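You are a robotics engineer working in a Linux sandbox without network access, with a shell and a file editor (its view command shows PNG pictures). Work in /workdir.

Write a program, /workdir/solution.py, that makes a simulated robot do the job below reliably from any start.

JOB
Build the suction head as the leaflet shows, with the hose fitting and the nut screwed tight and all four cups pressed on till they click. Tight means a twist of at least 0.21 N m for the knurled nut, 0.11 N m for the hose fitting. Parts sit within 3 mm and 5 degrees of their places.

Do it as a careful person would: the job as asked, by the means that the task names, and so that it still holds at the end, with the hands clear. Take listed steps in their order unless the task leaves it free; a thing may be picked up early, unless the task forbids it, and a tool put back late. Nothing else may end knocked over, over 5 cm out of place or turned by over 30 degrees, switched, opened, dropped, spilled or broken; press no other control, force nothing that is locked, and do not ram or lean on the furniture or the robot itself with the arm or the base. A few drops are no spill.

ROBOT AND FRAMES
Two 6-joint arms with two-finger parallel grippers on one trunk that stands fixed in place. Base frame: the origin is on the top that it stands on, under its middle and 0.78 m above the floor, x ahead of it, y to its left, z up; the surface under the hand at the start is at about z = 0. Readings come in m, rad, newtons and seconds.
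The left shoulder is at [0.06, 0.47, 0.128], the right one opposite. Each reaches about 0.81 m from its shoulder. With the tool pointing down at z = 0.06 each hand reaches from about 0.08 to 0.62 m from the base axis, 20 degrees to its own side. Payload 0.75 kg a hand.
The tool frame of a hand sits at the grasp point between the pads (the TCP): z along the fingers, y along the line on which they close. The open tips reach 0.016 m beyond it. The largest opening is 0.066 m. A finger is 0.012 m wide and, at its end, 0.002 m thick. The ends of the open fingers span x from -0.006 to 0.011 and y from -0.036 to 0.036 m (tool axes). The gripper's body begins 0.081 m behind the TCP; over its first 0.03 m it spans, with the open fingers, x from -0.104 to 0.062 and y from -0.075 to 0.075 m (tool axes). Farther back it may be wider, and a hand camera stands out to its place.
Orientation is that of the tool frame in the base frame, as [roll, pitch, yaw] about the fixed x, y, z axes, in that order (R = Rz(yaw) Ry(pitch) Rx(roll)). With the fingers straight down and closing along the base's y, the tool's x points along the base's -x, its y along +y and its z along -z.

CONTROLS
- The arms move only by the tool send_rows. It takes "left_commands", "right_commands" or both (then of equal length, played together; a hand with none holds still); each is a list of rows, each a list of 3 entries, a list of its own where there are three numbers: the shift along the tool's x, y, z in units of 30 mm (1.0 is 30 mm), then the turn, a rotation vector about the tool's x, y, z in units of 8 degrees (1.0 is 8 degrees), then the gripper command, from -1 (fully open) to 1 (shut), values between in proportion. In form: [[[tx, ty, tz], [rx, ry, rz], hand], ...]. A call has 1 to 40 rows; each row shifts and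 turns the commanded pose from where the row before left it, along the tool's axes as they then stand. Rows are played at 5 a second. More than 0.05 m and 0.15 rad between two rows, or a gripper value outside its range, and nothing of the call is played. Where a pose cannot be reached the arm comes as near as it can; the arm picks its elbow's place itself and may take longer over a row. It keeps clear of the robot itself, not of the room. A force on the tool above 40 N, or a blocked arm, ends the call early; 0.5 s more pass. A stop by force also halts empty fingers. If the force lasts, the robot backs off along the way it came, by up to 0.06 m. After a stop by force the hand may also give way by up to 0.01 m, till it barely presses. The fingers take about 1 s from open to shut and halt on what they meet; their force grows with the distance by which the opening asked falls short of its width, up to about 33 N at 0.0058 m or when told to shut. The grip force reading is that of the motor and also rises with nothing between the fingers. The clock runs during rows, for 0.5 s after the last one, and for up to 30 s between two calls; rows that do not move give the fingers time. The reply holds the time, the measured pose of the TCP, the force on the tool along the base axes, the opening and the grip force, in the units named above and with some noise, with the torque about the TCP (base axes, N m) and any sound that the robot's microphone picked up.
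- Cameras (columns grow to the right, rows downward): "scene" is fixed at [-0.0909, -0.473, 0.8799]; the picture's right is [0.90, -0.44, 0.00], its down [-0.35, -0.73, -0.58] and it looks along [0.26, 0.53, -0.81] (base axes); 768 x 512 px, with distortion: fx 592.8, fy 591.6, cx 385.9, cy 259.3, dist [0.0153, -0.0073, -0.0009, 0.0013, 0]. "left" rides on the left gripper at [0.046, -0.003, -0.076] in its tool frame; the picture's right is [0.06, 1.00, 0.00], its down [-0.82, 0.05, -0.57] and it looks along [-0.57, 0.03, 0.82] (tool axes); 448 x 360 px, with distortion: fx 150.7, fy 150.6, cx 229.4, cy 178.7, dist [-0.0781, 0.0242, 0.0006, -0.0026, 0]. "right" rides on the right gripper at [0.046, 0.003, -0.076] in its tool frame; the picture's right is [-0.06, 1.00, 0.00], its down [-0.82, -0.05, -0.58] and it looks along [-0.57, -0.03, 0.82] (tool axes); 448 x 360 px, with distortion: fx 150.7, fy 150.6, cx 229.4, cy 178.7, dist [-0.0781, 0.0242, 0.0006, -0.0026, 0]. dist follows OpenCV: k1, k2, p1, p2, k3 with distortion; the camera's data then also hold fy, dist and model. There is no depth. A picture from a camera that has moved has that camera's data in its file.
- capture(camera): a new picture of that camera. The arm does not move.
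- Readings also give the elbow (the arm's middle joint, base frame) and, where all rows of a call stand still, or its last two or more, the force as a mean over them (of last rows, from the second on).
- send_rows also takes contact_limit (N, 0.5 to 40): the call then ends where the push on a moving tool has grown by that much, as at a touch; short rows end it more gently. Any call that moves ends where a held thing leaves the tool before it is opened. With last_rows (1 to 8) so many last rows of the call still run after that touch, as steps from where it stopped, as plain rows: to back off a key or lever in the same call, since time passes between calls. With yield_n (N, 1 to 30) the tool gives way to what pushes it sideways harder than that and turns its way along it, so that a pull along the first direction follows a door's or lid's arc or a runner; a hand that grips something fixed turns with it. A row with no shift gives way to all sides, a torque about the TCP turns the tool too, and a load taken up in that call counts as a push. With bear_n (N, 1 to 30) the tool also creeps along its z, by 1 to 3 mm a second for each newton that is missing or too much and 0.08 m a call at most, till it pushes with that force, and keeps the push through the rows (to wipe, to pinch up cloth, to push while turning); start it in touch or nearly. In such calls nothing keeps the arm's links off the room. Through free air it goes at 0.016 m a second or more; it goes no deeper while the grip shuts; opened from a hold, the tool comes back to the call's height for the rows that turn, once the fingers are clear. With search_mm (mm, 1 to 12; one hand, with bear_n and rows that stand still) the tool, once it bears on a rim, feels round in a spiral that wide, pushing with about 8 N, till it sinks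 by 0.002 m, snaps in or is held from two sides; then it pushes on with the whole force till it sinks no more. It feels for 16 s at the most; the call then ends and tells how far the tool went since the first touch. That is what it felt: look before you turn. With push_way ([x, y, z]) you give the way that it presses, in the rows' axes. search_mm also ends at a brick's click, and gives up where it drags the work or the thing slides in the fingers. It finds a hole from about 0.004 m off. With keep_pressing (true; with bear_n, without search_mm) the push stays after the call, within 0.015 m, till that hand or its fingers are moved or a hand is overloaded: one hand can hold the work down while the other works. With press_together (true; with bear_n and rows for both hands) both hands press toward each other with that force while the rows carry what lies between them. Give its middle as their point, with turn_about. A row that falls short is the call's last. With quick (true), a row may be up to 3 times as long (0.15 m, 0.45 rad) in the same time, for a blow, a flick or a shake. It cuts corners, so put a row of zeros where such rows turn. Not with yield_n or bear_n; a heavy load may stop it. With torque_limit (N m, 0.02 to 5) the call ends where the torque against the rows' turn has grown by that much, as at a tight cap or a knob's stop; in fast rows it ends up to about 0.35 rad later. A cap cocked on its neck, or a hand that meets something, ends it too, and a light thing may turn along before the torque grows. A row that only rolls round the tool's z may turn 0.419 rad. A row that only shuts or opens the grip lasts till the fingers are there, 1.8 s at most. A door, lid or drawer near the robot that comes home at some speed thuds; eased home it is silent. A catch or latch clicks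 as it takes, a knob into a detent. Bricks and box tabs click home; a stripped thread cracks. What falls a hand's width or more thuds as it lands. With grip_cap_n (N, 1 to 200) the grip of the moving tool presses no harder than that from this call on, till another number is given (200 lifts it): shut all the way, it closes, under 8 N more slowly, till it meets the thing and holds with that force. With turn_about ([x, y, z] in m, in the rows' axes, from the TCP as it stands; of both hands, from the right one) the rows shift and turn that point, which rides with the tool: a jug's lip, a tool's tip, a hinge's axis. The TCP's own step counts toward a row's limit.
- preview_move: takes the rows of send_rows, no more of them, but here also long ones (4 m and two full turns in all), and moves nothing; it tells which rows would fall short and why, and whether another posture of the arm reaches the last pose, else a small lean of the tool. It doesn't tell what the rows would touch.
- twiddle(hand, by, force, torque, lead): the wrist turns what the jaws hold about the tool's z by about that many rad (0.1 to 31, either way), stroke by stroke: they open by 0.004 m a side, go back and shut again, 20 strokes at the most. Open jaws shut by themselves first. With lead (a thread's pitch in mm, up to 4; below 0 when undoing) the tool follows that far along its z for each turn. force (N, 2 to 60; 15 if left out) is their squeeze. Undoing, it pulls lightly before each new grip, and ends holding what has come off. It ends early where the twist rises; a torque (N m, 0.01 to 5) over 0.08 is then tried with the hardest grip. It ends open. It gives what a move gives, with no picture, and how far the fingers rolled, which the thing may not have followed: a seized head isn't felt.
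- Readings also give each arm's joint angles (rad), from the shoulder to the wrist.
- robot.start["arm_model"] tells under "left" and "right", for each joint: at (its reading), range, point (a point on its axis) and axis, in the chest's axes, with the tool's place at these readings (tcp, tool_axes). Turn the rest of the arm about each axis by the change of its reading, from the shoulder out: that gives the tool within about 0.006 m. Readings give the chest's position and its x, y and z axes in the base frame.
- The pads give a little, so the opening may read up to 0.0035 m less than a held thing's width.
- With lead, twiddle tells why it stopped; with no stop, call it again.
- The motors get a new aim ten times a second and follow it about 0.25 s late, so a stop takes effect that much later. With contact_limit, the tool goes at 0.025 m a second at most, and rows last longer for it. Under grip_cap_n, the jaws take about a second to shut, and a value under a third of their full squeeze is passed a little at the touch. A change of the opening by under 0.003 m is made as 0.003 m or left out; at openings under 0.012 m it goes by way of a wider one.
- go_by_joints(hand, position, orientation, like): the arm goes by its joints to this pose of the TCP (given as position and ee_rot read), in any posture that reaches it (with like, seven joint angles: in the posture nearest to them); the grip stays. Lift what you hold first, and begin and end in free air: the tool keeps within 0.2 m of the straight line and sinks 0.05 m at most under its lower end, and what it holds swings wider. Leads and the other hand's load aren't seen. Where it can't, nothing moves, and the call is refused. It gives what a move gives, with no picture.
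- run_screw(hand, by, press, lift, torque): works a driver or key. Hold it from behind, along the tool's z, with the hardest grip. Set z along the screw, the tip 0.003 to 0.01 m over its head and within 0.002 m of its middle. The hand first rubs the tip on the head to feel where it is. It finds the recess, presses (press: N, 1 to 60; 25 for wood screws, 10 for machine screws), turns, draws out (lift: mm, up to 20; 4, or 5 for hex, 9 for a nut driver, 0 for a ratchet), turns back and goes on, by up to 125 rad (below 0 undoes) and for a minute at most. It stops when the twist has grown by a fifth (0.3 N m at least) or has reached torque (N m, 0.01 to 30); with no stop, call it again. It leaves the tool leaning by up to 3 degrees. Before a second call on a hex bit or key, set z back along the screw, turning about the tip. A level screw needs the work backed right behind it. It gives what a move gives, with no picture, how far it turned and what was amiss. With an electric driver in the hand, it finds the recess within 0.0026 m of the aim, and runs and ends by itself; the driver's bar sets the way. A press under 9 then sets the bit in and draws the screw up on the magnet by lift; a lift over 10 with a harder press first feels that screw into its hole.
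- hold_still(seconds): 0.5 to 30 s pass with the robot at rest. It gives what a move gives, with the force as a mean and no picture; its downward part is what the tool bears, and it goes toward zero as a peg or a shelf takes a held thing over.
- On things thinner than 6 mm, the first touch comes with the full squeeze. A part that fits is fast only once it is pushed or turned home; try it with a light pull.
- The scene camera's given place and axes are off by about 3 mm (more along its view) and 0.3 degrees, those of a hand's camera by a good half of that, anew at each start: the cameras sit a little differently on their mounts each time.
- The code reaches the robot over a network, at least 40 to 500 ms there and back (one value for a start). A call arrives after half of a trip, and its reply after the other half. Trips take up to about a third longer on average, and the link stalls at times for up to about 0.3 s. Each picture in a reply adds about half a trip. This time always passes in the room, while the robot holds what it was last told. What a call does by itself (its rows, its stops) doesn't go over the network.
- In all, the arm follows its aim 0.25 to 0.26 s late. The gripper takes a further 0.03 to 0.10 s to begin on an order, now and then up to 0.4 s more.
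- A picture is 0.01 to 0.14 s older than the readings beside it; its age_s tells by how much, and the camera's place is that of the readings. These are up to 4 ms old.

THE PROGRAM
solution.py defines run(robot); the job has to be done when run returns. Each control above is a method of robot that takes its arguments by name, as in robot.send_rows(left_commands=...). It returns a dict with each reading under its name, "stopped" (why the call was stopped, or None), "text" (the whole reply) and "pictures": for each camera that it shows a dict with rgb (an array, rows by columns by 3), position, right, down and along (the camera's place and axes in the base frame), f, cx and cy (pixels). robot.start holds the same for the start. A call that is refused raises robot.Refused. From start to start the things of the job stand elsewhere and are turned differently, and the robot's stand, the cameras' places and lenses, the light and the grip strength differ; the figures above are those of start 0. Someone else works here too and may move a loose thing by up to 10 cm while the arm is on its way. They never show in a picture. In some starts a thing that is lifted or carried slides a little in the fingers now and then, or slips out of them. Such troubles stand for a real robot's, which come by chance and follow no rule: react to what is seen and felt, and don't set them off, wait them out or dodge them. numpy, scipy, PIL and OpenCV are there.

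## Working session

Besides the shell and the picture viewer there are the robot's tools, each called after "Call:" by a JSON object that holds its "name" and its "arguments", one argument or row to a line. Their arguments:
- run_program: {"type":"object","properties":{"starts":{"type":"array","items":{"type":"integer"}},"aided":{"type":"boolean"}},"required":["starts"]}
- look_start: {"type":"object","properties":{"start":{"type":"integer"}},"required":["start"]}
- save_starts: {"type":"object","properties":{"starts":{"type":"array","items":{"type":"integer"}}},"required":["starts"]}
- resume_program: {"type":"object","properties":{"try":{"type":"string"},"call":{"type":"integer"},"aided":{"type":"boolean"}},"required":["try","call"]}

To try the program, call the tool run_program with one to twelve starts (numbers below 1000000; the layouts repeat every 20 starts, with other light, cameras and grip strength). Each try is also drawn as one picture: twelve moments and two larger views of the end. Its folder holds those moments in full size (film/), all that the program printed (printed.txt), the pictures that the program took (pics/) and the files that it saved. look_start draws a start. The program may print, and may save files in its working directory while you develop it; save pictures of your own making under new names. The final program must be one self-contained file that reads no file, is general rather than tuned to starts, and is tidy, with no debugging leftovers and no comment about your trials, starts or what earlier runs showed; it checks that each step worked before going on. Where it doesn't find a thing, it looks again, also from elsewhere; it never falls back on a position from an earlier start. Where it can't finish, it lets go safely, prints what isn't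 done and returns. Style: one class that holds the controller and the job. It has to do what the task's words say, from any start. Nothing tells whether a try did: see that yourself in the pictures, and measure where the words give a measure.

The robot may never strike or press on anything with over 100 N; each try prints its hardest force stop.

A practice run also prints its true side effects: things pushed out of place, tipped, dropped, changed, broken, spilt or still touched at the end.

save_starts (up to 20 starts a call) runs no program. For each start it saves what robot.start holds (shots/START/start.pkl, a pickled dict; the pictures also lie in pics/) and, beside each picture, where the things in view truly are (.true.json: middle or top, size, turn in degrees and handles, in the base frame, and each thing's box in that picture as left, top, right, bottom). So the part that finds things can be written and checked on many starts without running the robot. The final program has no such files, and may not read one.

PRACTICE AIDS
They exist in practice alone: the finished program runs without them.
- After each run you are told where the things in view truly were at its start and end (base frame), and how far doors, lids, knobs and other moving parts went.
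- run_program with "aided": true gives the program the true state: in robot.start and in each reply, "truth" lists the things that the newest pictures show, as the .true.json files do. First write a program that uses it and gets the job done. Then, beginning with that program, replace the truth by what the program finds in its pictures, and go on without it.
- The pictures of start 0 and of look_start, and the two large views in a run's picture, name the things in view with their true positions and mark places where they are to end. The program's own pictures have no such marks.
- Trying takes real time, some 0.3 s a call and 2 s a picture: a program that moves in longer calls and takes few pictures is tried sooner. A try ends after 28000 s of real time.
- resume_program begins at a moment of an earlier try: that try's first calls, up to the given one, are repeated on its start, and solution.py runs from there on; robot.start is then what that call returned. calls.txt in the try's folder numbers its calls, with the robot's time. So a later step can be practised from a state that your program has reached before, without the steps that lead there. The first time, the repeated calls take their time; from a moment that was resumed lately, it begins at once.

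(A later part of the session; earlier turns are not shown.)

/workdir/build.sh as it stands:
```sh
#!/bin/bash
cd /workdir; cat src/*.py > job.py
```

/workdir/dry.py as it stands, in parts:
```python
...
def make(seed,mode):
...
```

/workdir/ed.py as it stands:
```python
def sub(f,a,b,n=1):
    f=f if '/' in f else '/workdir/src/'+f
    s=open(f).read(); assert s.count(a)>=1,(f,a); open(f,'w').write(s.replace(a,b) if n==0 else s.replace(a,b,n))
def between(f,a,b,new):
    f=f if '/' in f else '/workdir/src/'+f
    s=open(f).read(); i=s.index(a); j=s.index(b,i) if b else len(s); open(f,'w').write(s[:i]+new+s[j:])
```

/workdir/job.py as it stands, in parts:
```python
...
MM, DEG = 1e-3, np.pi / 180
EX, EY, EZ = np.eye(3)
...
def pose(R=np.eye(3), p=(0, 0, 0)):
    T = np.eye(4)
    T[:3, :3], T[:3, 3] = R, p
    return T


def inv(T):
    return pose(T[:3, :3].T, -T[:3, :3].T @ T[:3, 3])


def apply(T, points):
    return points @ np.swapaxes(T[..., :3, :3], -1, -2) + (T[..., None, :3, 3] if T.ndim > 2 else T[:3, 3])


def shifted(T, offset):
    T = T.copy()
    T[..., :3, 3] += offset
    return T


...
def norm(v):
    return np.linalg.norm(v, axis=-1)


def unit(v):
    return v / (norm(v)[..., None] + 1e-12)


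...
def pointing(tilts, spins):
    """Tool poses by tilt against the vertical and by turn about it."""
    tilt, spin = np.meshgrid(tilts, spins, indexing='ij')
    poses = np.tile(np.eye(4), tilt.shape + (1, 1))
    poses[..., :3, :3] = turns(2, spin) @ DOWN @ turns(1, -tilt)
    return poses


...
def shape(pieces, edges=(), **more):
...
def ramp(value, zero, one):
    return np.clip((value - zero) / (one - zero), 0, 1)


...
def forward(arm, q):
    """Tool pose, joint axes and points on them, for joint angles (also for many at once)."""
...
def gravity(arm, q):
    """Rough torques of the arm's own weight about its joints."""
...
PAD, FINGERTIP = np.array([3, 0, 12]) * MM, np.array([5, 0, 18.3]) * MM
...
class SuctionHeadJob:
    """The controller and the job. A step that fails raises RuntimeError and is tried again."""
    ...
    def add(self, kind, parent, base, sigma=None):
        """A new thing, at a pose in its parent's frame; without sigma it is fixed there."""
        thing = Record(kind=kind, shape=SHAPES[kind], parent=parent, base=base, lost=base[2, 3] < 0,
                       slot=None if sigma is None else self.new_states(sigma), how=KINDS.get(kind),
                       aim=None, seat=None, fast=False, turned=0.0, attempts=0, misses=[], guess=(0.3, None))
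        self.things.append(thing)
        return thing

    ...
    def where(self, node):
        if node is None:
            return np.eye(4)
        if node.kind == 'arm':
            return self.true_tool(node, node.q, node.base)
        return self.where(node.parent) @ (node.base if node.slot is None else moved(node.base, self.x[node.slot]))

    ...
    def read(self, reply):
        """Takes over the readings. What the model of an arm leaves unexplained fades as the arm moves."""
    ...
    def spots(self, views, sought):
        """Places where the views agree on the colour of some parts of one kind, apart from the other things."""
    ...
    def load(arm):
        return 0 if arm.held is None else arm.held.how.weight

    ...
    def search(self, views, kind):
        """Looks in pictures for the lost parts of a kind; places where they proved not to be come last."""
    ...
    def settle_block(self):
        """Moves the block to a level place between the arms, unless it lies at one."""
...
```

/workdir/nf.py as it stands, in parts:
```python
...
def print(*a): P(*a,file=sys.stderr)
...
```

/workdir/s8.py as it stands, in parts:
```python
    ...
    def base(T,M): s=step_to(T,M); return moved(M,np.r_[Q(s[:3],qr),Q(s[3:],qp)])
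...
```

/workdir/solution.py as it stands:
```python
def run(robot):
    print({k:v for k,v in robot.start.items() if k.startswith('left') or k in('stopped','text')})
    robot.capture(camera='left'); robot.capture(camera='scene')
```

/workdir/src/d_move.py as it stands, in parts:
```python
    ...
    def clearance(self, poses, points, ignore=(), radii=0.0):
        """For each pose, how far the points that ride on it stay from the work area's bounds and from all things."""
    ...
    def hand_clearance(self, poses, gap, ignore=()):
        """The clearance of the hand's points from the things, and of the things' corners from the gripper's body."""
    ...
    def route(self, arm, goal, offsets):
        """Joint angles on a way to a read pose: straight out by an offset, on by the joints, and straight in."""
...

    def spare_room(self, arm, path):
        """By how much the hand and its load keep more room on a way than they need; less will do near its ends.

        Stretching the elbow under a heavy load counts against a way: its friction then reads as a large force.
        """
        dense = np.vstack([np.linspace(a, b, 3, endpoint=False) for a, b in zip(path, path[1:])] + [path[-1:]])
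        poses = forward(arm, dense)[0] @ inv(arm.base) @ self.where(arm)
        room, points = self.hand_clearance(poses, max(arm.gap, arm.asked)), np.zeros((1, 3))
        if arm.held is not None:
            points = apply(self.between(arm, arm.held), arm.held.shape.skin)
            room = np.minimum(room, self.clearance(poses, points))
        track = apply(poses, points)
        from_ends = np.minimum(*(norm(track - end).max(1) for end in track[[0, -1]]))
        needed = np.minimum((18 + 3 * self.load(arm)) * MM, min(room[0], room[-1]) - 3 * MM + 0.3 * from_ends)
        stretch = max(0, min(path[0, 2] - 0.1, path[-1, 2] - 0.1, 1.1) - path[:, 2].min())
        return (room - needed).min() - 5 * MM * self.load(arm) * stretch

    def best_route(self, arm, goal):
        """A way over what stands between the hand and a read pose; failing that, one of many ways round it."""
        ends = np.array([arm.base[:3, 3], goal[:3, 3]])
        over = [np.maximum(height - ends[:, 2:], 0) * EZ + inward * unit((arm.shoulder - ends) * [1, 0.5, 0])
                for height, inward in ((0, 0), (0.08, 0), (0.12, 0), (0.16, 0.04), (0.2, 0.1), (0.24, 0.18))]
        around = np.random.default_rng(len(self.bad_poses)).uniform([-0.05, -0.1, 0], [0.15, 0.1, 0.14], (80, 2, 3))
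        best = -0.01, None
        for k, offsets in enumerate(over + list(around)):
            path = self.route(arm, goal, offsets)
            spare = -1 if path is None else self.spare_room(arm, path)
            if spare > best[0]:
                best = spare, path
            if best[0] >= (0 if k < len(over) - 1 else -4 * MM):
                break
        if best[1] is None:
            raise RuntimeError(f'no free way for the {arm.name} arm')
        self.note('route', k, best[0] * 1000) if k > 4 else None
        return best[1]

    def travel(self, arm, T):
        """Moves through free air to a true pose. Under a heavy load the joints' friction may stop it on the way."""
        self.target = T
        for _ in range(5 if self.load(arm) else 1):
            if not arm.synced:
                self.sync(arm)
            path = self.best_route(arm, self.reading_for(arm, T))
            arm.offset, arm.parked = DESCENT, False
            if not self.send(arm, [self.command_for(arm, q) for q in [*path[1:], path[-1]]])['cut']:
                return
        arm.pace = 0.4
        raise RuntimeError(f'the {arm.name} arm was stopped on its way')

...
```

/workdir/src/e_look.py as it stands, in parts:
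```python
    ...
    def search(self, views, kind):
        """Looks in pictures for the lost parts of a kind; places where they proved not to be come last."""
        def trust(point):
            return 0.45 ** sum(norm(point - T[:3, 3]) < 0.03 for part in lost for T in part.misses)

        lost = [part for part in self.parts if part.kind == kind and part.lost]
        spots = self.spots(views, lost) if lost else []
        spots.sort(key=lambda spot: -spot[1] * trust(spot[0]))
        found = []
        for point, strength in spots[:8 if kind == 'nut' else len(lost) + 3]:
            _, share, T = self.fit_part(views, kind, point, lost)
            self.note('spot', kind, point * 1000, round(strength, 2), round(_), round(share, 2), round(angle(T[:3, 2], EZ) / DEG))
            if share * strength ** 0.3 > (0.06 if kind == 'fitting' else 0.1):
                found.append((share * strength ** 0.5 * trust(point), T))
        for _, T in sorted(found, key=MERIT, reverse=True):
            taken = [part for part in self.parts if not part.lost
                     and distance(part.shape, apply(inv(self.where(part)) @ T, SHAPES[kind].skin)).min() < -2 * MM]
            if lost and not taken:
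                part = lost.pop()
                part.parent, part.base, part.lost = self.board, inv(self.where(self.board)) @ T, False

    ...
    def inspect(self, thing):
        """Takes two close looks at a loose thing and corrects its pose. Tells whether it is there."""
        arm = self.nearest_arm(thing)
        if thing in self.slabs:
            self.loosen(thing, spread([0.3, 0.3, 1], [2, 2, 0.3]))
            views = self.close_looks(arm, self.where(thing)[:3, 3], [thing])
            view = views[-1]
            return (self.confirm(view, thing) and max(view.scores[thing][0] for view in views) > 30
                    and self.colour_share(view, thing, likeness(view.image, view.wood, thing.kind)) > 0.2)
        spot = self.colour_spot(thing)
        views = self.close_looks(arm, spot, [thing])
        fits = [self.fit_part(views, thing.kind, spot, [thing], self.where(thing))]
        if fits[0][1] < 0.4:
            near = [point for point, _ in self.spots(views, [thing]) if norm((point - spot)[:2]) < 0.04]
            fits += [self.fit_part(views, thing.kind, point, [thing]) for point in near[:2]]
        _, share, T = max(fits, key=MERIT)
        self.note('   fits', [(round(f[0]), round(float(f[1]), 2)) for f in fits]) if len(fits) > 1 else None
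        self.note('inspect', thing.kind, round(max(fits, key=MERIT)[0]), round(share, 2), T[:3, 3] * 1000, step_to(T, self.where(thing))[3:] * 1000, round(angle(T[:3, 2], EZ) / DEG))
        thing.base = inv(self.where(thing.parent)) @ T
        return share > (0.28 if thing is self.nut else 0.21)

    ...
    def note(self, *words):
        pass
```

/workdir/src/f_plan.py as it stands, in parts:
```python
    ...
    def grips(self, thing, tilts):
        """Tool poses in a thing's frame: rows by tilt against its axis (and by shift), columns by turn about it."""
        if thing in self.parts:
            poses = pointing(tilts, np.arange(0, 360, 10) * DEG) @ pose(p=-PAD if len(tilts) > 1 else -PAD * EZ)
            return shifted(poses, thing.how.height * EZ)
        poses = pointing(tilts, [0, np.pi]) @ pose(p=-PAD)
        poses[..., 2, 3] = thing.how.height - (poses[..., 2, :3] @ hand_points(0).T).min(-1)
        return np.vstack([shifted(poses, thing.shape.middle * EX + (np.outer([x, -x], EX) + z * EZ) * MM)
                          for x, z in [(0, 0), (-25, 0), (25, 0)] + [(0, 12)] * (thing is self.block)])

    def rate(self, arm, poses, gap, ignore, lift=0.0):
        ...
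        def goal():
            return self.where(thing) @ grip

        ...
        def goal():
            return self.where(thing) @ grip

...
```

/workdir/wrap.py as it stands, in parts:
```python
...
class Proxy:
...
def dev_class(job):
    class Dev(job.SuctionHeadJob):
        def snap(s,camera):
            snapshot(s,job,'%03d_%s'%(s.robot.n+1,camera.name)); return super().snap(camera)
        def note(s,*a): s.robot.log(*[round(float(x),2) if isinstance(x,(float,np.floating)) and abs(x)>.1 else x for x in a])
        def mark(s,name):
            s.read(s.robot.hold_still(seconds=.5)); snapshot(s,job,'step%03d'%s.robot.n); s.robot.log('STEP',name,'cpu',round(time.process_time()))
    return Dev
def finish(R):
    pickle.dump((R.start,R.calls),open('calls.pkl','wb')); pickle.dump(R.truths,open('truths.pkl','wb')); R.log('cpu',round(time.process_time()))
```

```bash
cd /workdir && cat > bd.py <<'E'
import pickle,glob,re,numpy as np,sys,job
from job import *
np.set_printoptions(precision=2,suppress=True,linewidth=200)
class Rob:
    def __init__(s,st): s.start=st
for d in sys.argv[1:]:
    d='/workdir/runs/'+d
    L=open(d+'/log.txt').read(); st,calls=pickle.load(open(d+'/calls.pkl','rb')); C={c[0]:c for c in calls}
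    J=SuctionHeadJob(Rob(st))
    m=re.search(r'\[(\d+) \d+s\] take block',L); n=int(m.group(1)); a='left' if 'left_commands' in C[n][2] else 'right'
    arm=J.arms[a=='right']; print(d,arm.lengths,'bend',arm.bend)
    for k in range(n-3,n+16):
        r=C[k][3]
        if C[k][1]=='capture': continue
        q=np.delete(r[a+'_joint angles'],2)*arm.signs; T,ax,pt=forward(arm,q)
        F=np.array(r[a+'_force']); M=np.array(r[a+'_ft_torque'])
        tau=np.cross(ax,T[:3,3]-pt)@F+ax@M
        print(k,C[k][1][:4],'r',round(norm((T[:3,3]-arm.shoulder)[:2])*1000),'z',round(T[2,3]*1000),'q %.3f %.3f'%(q[1],q[2]),'tau',tau[:3],'g',gravity(arm,q)[1:3],'F',round(norm(F)),'STOP' if r.get('stopped') else '')
E
python3 bd.py 047_start249 045_start225 045_start238 041_start169
```

```text
/workdir/runs/047_start249 [0.31 0.3  0.2 ] bend 0.19584969855520043
40 send r 475 z 33 q 0.532 1.464 tau [ 0.08 -0.87  0.41] g [7.29 3.26] F 4 
41 send r 474 z 29 q 0.538 1.466 tau [-0.01 -1.45 -0.06] g [7.3  3.24] F 5 
42 send r 474 z 29 q 0.538 1.466 tau [0.59 0.16 1.  ] g [7.3  3.24] F 4 
43 send r 475 z 30 q 0.538 1.464 tau [-0.09  0.26  1.82] g [7.3  3.24] F 7 
45 send r 468 z 58 q 0.536 1.370 tau [0.07 9.78 1.18] g [7.36 3.31] F 29 
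46 send r 453 z 52 q 0.536 1.398 tau [-0.17  2.41  1.46] g [7.28 3.23] F 5 STOP
47 go_b r 453 z 51 q 0.538 1.398 tau [-0.02  2.82  0.32] g [7.29 3.23] F 8 
48 send r 438 z 47 q 0.539 1.417 tau [0.05 3.22 3.19] g [7.22 3.16] F 8 STOP
49 go_b r 438 z 47 q 0.539 1.417 tau [0.08 3.86 2.79] g [7.22 3.16] F 9 
50 send r 460 z 165 q 0.389 1.244 tau [0.54 5.83 7.82] g [6.96 3.61] F 21 
51 send r 514 z 54 q 0.644 1.190 tau [-0.62  6.55  8.21] g [8.02 3.51] F 21 
53 send r 517 z 48 q 0.649 1.203 tau [-0.22  2.99  0.83] g [8.04 3.51] F 7 
54 send r 518 z 43 q 0.656 1.206 tau [0.65 4.   4.15] g [8.06 3.5 ] F 10 
56 send r 518 z 40 q 0.661 1.208 tau [0.16 3.27 2.66] g [8.07 3.49] F 6 
57 send r 518 z 37 q 0.665 1.211 tau [0.13 3.27 2.6 ] g [8.08 3.49] F 6 
58 send r 519 z 36 q 0.667 1.213 tau [-0.29 -0.62 -0.67] g [8.09 3.48] F 2 
/workdir/runs/045_start225 [0.31 0.3  0.2 ] bend 0.19580776396572896
41 send r 549 z 36 q 0.731 1.098 tau [ 0.4  -2.12 -1.51] g [8.35 3.5 ] F 5 
42 send r 548 z 31 q 0.733 1.110 tau [ 0.44 -1.91 -1.31] g [8.34 3.49] F 4 
43 send r 547 z 31 q 0.733 1.110 tau [0.26 0.75 1.85] g [8.34 3.49] F 7 
44 send r 547 z 31 q 0.735 1.108 tau [-0.    0.97  3.8 ] g [8.35 3.49] F 16 
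46 send r 543 z 66 q 0.733 0.990 tau [-0.24  8.88  3.93] g [8.39 3.53] F 18 
47 send r 528 z 54 q 0.735 1.028 tau [0.4  5.4  5.01] g [8.32 3.46] F 13 STOP
48 go_b r 528 z 53 q 0.737 1.028 tau [-0.34  3.44  0.57] g [8.33 3.46] F 9 
49 send r 514 z 43 q 0.735 1.068 tau [0.12 2.7  1.44] g [8.25 3.39] F 5 STOP
50 go_b r 514 z 42 q 0.737 1.070 tau [-0.26  3.19  0.23] g [8.25 3.38] F 10 
51 send r 550 z 156 q 0.757 0.644 tau [-0.14  2.92 -0.47] g [8.56 3.62] F 14 
52 send r 567 z 60 q 0.813 0.864 tau [-0.27  2.99  1.64] g [8.79 3.67] F 5 
54 send r 567 z 48 q 0.819 0.892 tau [-0.59  2.79  1.32] g [8.8  3.65] F 5 
55 send r 567 z 41 q 0.827 0.899 tau [-0.14  3.34  2.5 ] g [8.82 3.64] F 6 
57 send r 566 z 36 q 0.829 0.913 tau [0.23 3.78 2.1 ] g [8.81 3.63] F 6 
58 send r 567 z 36 q 0.829 0.915 tau [-0.19  3.38  2.39] g [8.81 3.63] F 6 
59 send r 568 z 33 q 0.831 0.920 tau [-0.02  0.98  1.27] g [8.82 3.63] F 3 
/workdir/runs/045_start238 [0.31 0.3  0.2 ] bend 0.1959239140419334
40 send r 414 z 34 q 0.346 1.775 tau [ 0.14 -0.8   0.39] g [6.19 3.06] F 4 
41 send r 417 z 31 q 0.354 1.775 tau [-0.32 -1.54 -1.68] g [6.22 3.05] F 5 
42 send r 415 z 30 q 0.354 1.777 tau [-0.16 -0.49 -0.75] g [6.21 3.05] F 2 
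43 send r 415 z 30 q 0.354 1.777 tau [-0.04 -0.92 -1.27] g [6.21 3.05] F 4 
45 send r 409 z 74 q 0.297 1.702 tau [0.14 7.87 4.04] g [6.1  3.23] F 21 
46 send r 508 z 60 q 0.604 1.243 tau [0.2  2.51 1.07] g [7.86 3.51] F 5 
48 send r 507 z 51 q 0.607 1.271 tau [-0.54  2.59  1.16] g [7.85 3.48] F 5 
49 send r 508 z 44 q 0.618 1.274 tau [-0.1   3.38  2.56] g [7.87 3.47] F 6 
51 send r 508 z 42 q 0.623 1.274 tau [-0.27  3.48  2.81] g [7.89 3.46] F 7 
52 send r 508 z 36 q 0.632 1.276 tau [-0.41  3.72  3.75] g [7.91 3.44] F 9 
53 send r 509 z 36 q 0.634 1.274 tau [-0.25  2.85  3.66] g [7.92 3.44] F 9 
54 send r 508 z 35 q 0.634 1.276 tau [-0.18  3.46  2.71] g [7.91 3.44] F 8 
55 send r 509 z 36 q 0.634 1.274 tau [0.03 2.68 2.48] g [7.92 3.44] F 7 
56 send r 509 z 79 q 0.599 1.187 tau [0.78 3.11 1.45] g [7.88 3.55] F 7 
57 send r 206 z 238 q -0.506 2.018 tau [ 0.45 -0.23 -2.61] g [1.79 3.64] F 8 
58 send r 205 z 237 q -0.506 2.019 tau [ 0.23 -0.03 -1.84] g [1.79 3.64] F 6 
/workdir/runs/041_start169 [0.31 0.3  0.2 ] bend 0.19587973485119098
40 send r 475 z 35 q 0.531 1.459 tau [-0.66 -1.99 -0.98] g [7.29 3.26] F 5 
41 send r 476 z 31 q 0.539 1.459 tau [-0.04 -1.5  -0.98] g [7.32 3.25] F 4 
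42 send r 476 z 31 q 0.539 1.459 tau [0.15 0.55 1.7 ] g [7.32 3.25] F 5 
43 send r 476 z 31 q 0.539 1.459 tau [-0.35  0.2   2.02] g [7.32 3.25] F 8 
45 send r 470 z 58 q 0.539 1.365 tau [0.38 9.58 0.37] g [7.38 3.31] F 31 
46 send r 543 z 167 q 0.791 0.545 tau [0.36 8.35 8.23] g [8.59 3.53] F 32 
47 send r 539 z 113 q 0.803 0.705 tau [0.19 8.38 9.  ] g [8.67 3.57] F 32 STOP
48 go_b r 538 z 111 q 0.803 0.712 tau [-0.04  2.57 -0.5 ] g [8.67 3.57] F 12 
49 send r 528 z 61 q 0.803 0.883 tau [0.17 6.34 7.44] g [8.62 3.52] F 24 STOP
50 go_b r 527 z 59 q 0.808 0.883 tau [-0.39  3.46 -0.36] g [8.63 3.51] F 14 
51 send r 521 z 33 q 0.782 1.016 tau [0.5  2.66 4.98] g [8.49 3.46] F 18 STOP
52 go_b r 521 z 33 q 0.784 1.014 tau [-0.02 -1.76 -5.24] g [8.49 3.46] F 21 
53 send r 518 z 32 q 0.714 1.141 tau [ 0.03 -1.29 -2.11] g [8.25 3.46] F 6 STOP
54 go_b r 518 z 32 q 0.714 1.141 tau [ 0.52  2.02 -1.12] g [8.25 3.46] F 11 
55 send r 518 z 33 q 0.712 1.143 tau [-0.48  5.89 -3.04] g [8.24 3.46] F 31 
57 send r 517 z 37 q 0.712 1.129 tau [0.04 7.41 6.66] g [8.25 3.47] F 17 
58 send r 521 z 42 q 0.714 1.107 tau [0.37 6.7  7.42] g [8.28 3.5 ] F 20 
```

```bash
cd /workdir && cp -r src src_046
cat ed.py; sed -n 60,120p dry.py; cat mkfinal.py
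```

```text
def sub(f,a,b,n=1):
    f=f if '/' in f else '/workdir/src/'+f
    s=open(f).read(); assert s.count(a)>=1,(f,a); open(f,'w').write(s.replace(a,b) if n==0 else s.replace(a,b,n))
def between(f,a,b,new):
    f=f if '/' in f else '/workdir/src/'+f
    s=open(f).read(); i=s.index(a); j=s.index(b,i) if b else len(s); open(f,'w').write(s[:i]+new+s[j:])
    def set_down(s,arm,T):
        t=arm.held; super().set_down(arm,T); t.base=inv(s.where(s.board))@T
    def tighten(s,p):
        way=s.plan(p,[s.where(p)],NO_TILT)
        if way is None: raise RuntimeError('cannot be reached')
        s.reach_round(way.arm,p,way.grip); lo,hi=s.roll_range(way.arm,p)
        if hi-lo<2: s.note('HIT roll range',hi-lo)
        p.fast=True; p.base=p.seat; s.rise(way.arm,.04)
    def press(s,cup):
        way=s.plan_touch(cup,NO_TILT)
        if way is None: raise RuntimeError('cup cannot be reached')
        s.touch(way.arm,cup,way.grip); s.rise(way.arm,.03); cup.fast=True
    def make_sure(s,t): t.aim=None
    def attempt(s,*a):
        r=super().attempt(*a)
        if r and r!='slip':
            s.fails+=1
            if s.fails>=4: raise StopIteration(r)
        return r
    def locate(s,t): s.current=t; super().locate(t)
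    fails=0; current=None
def make(seed,mode):
    k=seed%20; J=Dry(Rob(k)); J.log=[]; J.rng=rng=np.random.default_rng(seed); J.slip=None
    tr=json.load(open(f'/workdir/shots/{k}/pics/000_scene.true.json'))['things']
    for c in('left','right'):
        more=json.load(open(f'/workdir/shots/{k}/pics/000_{c}.true.json'))['things']; tr+=[m for m in more if not any(m['centre']==t['centre'] for t in tr)]
    by=lambda n:[t for t in tr if t['name']==n]
    b=dict(centre=np.array(by('clamp plate')[0]['centre'])-[.075,-.125,0] if by('clamp plate') else np.array(by('fibre gasket')[0]['centre'])-[.075,.125,0]); J.put(J.board,None,pose(p=[*b['centre'][:2],0]),np.zeros(6)); B=inv(J.where(J.board))
    for t,n in((J.block,'manifold block'),(J.gasket,'fibre gasket'),(J.plate,'clamp plate')):
        x=(by(n)+[dict(yaw=-90,tilt=0,centre=b['centre']*[1,1,0]+([.075,.125,.0155] if t is J.gasket else [.075,-.125,.018] if t is J.plate else [-.06,-.045,.037]))])[0]; R=rot(EZ*x['yaw']*DEG); c=np.array(x['centre'])
        T=pose(R,c)@pose(p=-t.shape.middle)
        if t is J.block and x['tilt']: T=shifted(T,EZ*.001); T[:3,:3]=rot(-EY*x['tilt']*DEG)@R
        J.put(t,J.board,B@T,spread(.1,.1))
    for n,ps in(('cup stem',J.stems),('bellows cup',J.cups),('knurled nut',[J.nut]),('hose fitting',[J.fitting])):
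        xs=by(n)
        for i,p in enumerate(ps):
            p.parent=J.board
            if i<len(xs) and not(mode&1 and rng.random()<.5):
                x=xs[i]; R=rot(EZ*rng.uniform(0,7))@rot(EY*x['tilt']*DEG)
                p.base=B@J.dropped(p.shape,pose(R,x['centre'])@pose(p=-p.shape.middle),J.parts); p.lost=False
    for p in J.parts:
        if p.lost:
            for _ in range(50):
                J.scatter(p,np.array([b['centre'][0]+rng.uniform(-.17,.06),rng.uniform(-.35,.35),0]),roll=0)
                if all(o is p or o.lost or J.gap_between(p,o.shape,J.where(o))>.02 for o in J.things if o is not J.board): break
    J.surveyed=True
    if mode&2: J.slip=None
    return J
def trial(seed,mode):
    J=make(seed,mode); t0=time.process_time(); take=J.take
    def tk(arm,t,g):
        if mode&2 and J.rng.random()<.25: J.slip=J.rng.integers(0,2)
        take(arm,t,g)
    J.take=tk
    import io,contextlib; o=io.StringIO()
    with contextlib.redirect_stdout(o):
        try: J.run()
        except StopIteration as e: print('Last',e)
        except Exception: print(traceback.format_exc())
    return J,o.getvalue().strip(),time.process_time()-t0
if __name__=='__main__':
import re,subprocess,ast
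subprocess.run('/workdir/build.sh',check=True)
s=open('/workdir/job.py').read()
s=s.replace("\n    def note(self, *words):\n        pass\n","")
s=''.join(l for l in s.splitlines(True) if not re.match(r'\s*self\.(note|mark)\(',l))
s+="\n\ndef run(robot):\n    SuctionHeadJob(robot).run()\n"
assert 'note' not in s and 'mark(' not in s
open('/workdir/final.py','w').write(s)
tree=ast.parse(s)
for n,l in enumerate(s.splitlines(),1):
    if len(l)>120: print('LONG',n,len(l),l.strip()[:60])
for f in ast.walk(tree):
    if isinstance(f,ast.FunctionDef):
        st={n.id for n in ast.walk(f) if isinstance(n,ast.Name) and isinstance(n.ctx,ast.Store)}|{a.arg for a in f.args.args}
        ld={n.id for n in ast.walk(f) if isinstance(n,ast.Name) and isinstance(n.ctx,ast.Load)}
        if st-ld-{'_'}: print('UNUSED in',f.name,st-ld-{'_'})
        if len(re.findall(r'\b'+f.name+r'\b',s))<2: print('UNUSED def',f.name)
for n in tree.body:
    if isinstance(n,ast.Assign):
        for t in ast.walk(n.targets[0]):
            if isinstance(t,ast.Name) and len(re.findall(r'\b'+t.id+r'\b',s))<2: print('UNUSED const',t.id)
attrs={n.attr for n in ast.walk(tree) if isinstance(n,ast.Attribute) and isinstance(n.ctx,ast.Load)}
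stored={n.attr for n in ast.walk(tree) if isinstance(n,ast.Attribute) and isinstance(n.ctx,ast.Store)}|{k.arg for n in ast.walk(tree) if isinstance(n,ast.Call) and getattr(n.func,'id','')=='Record' for k in n.keywords if k.arg}
print('attrs never read',stored-attrs); print(len(s.splitlines()),'lines')
```

```bash
cd /workdir && python3 - <<'E'
from ed import *
sub('f_plan.py','''        """Tool poses in a thing's frame: rows by tilt against its axis (and by shift), columns by turn about it."""
        if thing in self.parts:
            poses = pointing(tilts, np.arange(0, 360, 10) * DEG) @ pose(p=-PAD if len(tilts) > 1 else -PAD * EZ)
            return shifted(poses, thing.how.height * EZ)
''','''        """Tool poses in a thing's frame: rows by tilt against its axis (and by shift), columns by turn about it.

        Fingers that lean over a stem's collar take the stem farther from it.
        """
        if thing in self.parts:
            poses = pointing(tilts, np.arange(0, 360, 10) * DEG) @ pose(p=-PAD if len(tilts) > 1 else -PAD * EZ)
            farther = np.interp(abs(tilts) / DEG, [80, 110, 130], [0, 5, 11]) * MM * (thing in self.stems)
            return shifted(poses, np.outer(thing.how.height + farther, EZ)[:, None])
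''')
sub('f_plan.py','''        if thing in self.slabs:
            cost = np.add.outer''','''        if thing in self.stems:
            cost += np.interp(abs(tilts) / DEG, [90, 130, 140], [0, 0.5, 20])
        if thing in self.slabs:
            cost = np.add.outer''')
sub('e_look.py','''        spots.sort(key=lambda spot: -spot[1] * trust(spot[0]))
        found = []
        for point, strength in spots[:8 if kind == 'nut' else len(lost) + 3]:
''','''        doubted, found = sum(trust(point) < 1 for point, _ in spots), []
        for point, strength in spots[:doubted + (8 if kind == 'nut' else len(lost) + 3)]:
''')
between('d_move.py','    def spare_room','    def travel','''    def spare_room(self, arm, path):
        """By how much the hand and its load keep more room on a way than they need; less will do near its ends."""
        dense = np.vstack([np.linspace(a, b, 3, endpoint=False) for a, b in zip(path, path[1:])] + [path[-1:]])
        poses = forward(arm, dense)[0] @ inv(arm.base) @ self.where(arm)
        room, points = self.hand_clearance(poses, max(arm.gap, arm.asked)), np.zeros((1, 3))
        if arm.held is not None:
            points = apply(self.between(arm, arm.held), arm.held.shape.skin)
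            room = np.minimum(room, self.clearance(poses, points))
        track = apply(poses, points)
        from_ends = np.minimum(*(norm(track - end).max(1) for end in track[[0, -1]]))
        needed = np.minimum((18 + 3 * self.load(arm)) * MM, min(room[0], room[-1]) - 3 * MM + 0.3 * from_ends)
        return (room - needed).min()

    def strain(self, arm, path):
        """From 0 to 1, how much joint angles on a way ask of the arm under a heavy load.

        Far out the shoulder can hold and lower it but not raise it, and a stretched elbow's friction reads as a force.
        """
        raised = np.maximum(-np.diff(path[:, 1]), 0) @ ramp(path[1:, 1], 0.35, 0.5)
        stretched = max(0, min(path[0, 2] - 0.1, path[-1, 2] - 0.1, 1.1) - path[:, 2].min())
        return np.tanh(self.load(arm) * (2 * raised + 0.3 * stretched))

    def best_route(self, arm, goal):
        """A way over what stands between the hand and a read pose; failing that, one of many ways round it."""
        ends = np.array([arm.base[:3, 3], goal[:3, 3]])
        ways = (0, 0), (0.08, 0), (0.12, 0), (0.16, 0.04), (0.2, 0.1), (0.24, 0.18)
        if self.load(arm):
            ways = product(np.arange(0.06, 0.19, 0.02), product([(-0.015,), (-0.03,)], [(0,), (0.025,), (0.05,)]))
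        over = [np.maximum(height - ends[:, 2:], 0) * EZ + inward * unit((arm.shoulder - ends) * [1, 0.5, 0])
                for height, inward in ways]
        around = np.random.default_rng(len(self.bad_poses)).uniform([-0.05, -0.1, 0], [0.15, 0.1, 0.14], (80, 2, 3))
        best = -0.01, None
        for k, offsets in enumerate(over + list(around)):
            path = self.route(arm, goal, offsets)
            spare = -1 if path is None else self.spare_room(arm, path) - 0.01 * self.strain(arm, path)
            if spare > best[0]:
                best = spare, path
            if best[0] >= (0 if k < len(over) - 1 else -4 * MM):
                break
        if best[1] is None:
            raise RuntimeError(f'no free way for the {arm.name} arm')
        self.note('route', k, best[0] * 1000, 'strain', self.strain(arm, best[1]), 'q2', 100 * best[1][[0, best[1][:, 1].argmin(), best[1][:, 1].argmax(), -1], 1], 'q3', 100 * best[1][:, 2].min(), 'z', 1000 * forward(arm, best[1])[0][:, 2, 3].max()) if k > 4 or self.load(arm) else None
        return best[1]

''')
E
./build.sh; sed -n '/__main__/,$p' dry.py; cat > be.py <<'E'
import sys,dry,numpy as np
from multiprocessing import Pool
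def one(seed):
    J=dry.make(seed,int(sys.argv[1]))
    try: J.settle_block()
    except Exception as e: J.log.append('EXC '+str(e))
    L=[l for l in J.log if 'block' in l or 'EXC' in l or 'strain' in l and 'strain 0.0 ' not in l or 'strain' in l and int(l.split()[1])<5]
    return seed,L
for seed,L in Pool(4).imap(one,eval(sys.argv[2])):
    if L: print(seed,' | '.join(L))
E
time python3 be.py 0 "range(20)"
```

```text
if __name__=='__main__':
    mode=int(sys.argv[1])
    for seed in eval(sys.argv[2]):
        J,out,t=trial(seed,mode)
        if 'built' not in out: import wrap; del J.take; open(f'v/dry{seed}.pkl','wb').write(wrap.dumps(J,job))
        if len(sys.argv)>3: print('\n'.join(J.log))
        tb=[l[8:] for l in J.log if l.startswith('TROUBLE') and l!='TROUBLE slip']
        cnt=lambda w:sum(l.startswith(w) for l in J.log)
        print(seed,'ok' if 'built' in out else 'FAIL '+J.step+' '+out[-300:].split('Last')[-1],f'{t:.0f}s moves {cnt("move")} drags {cnt("drag")} routes {cnt("route")} slips {cnt("SLIP")}',{x:tb.count(x) for x in tb} or '',[l for l in J.log if 'HIT' in l] or '',flush=True)
5 move block right 3.1 0.0 [316. -10.  38.] | route 24 0.7 strain 0.2 q2 [37. 37. 64. 64.] q3 99.8 z 141.1
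7 move block left 3.2 0.0 [212. -40.  38.] | route 0 1.9 strain 0.0 q2 [43. 43. 65. 65.] q3 115.8 z 99.5
8 move block right 3.2 0.0 [272.   5.  38.]
9 move block right 3.1 0.0 [307.   5.  38.] | route 41 -0.9 strain 0.2 q2 [46. 46. 67. 67.] q3 93.5 z 140.5
12 move block right 3.1 0.0 [247. -70.  38.]
13 move block right 2.9 5.0 [212. -10.  38.] | route 0 2.1 strain 0.0 q2 [31. 31. 43. 43.] q3 152.2 z 100.4
14 move block right 3.1 0.0 [262. -40.  38.]
18 move block right 3.1 0.0 [272.   5.  38.]
19 move block right 3.2 0.0 [ 212. -100.   38.]
real	0m9.150s
user	0m14.355s
sys	0m0.479s
```

```bash
cd /workdir && cat > blk.py <<'E'
import sys,shutil,traceback,os; sys.path.insert(0,'/workdir')
os.environ['OPENBLAS_NUM_THREADS']='1'; os.environ['OMP_NUM_THREADS']='1'
shutil.copy('/workdir/job.py','job_used.py')
import job,wrap,cv2
cv2.setNumThreads(1)
class Blk(wrap.dev_class(job)):
    def steps_left(s): return [] if s.block_ready else super().steps_left()
def run(robot):
    R=wrap.Proxy(robot); J=Blk(R)
    try: J.run()
    except Exception: R.log('CRASH',traceback.format_exc()); print('CRASH')
    finally: wrap.finish(R)
E
cp blk.py solution.py
```

```text
(no output)
```

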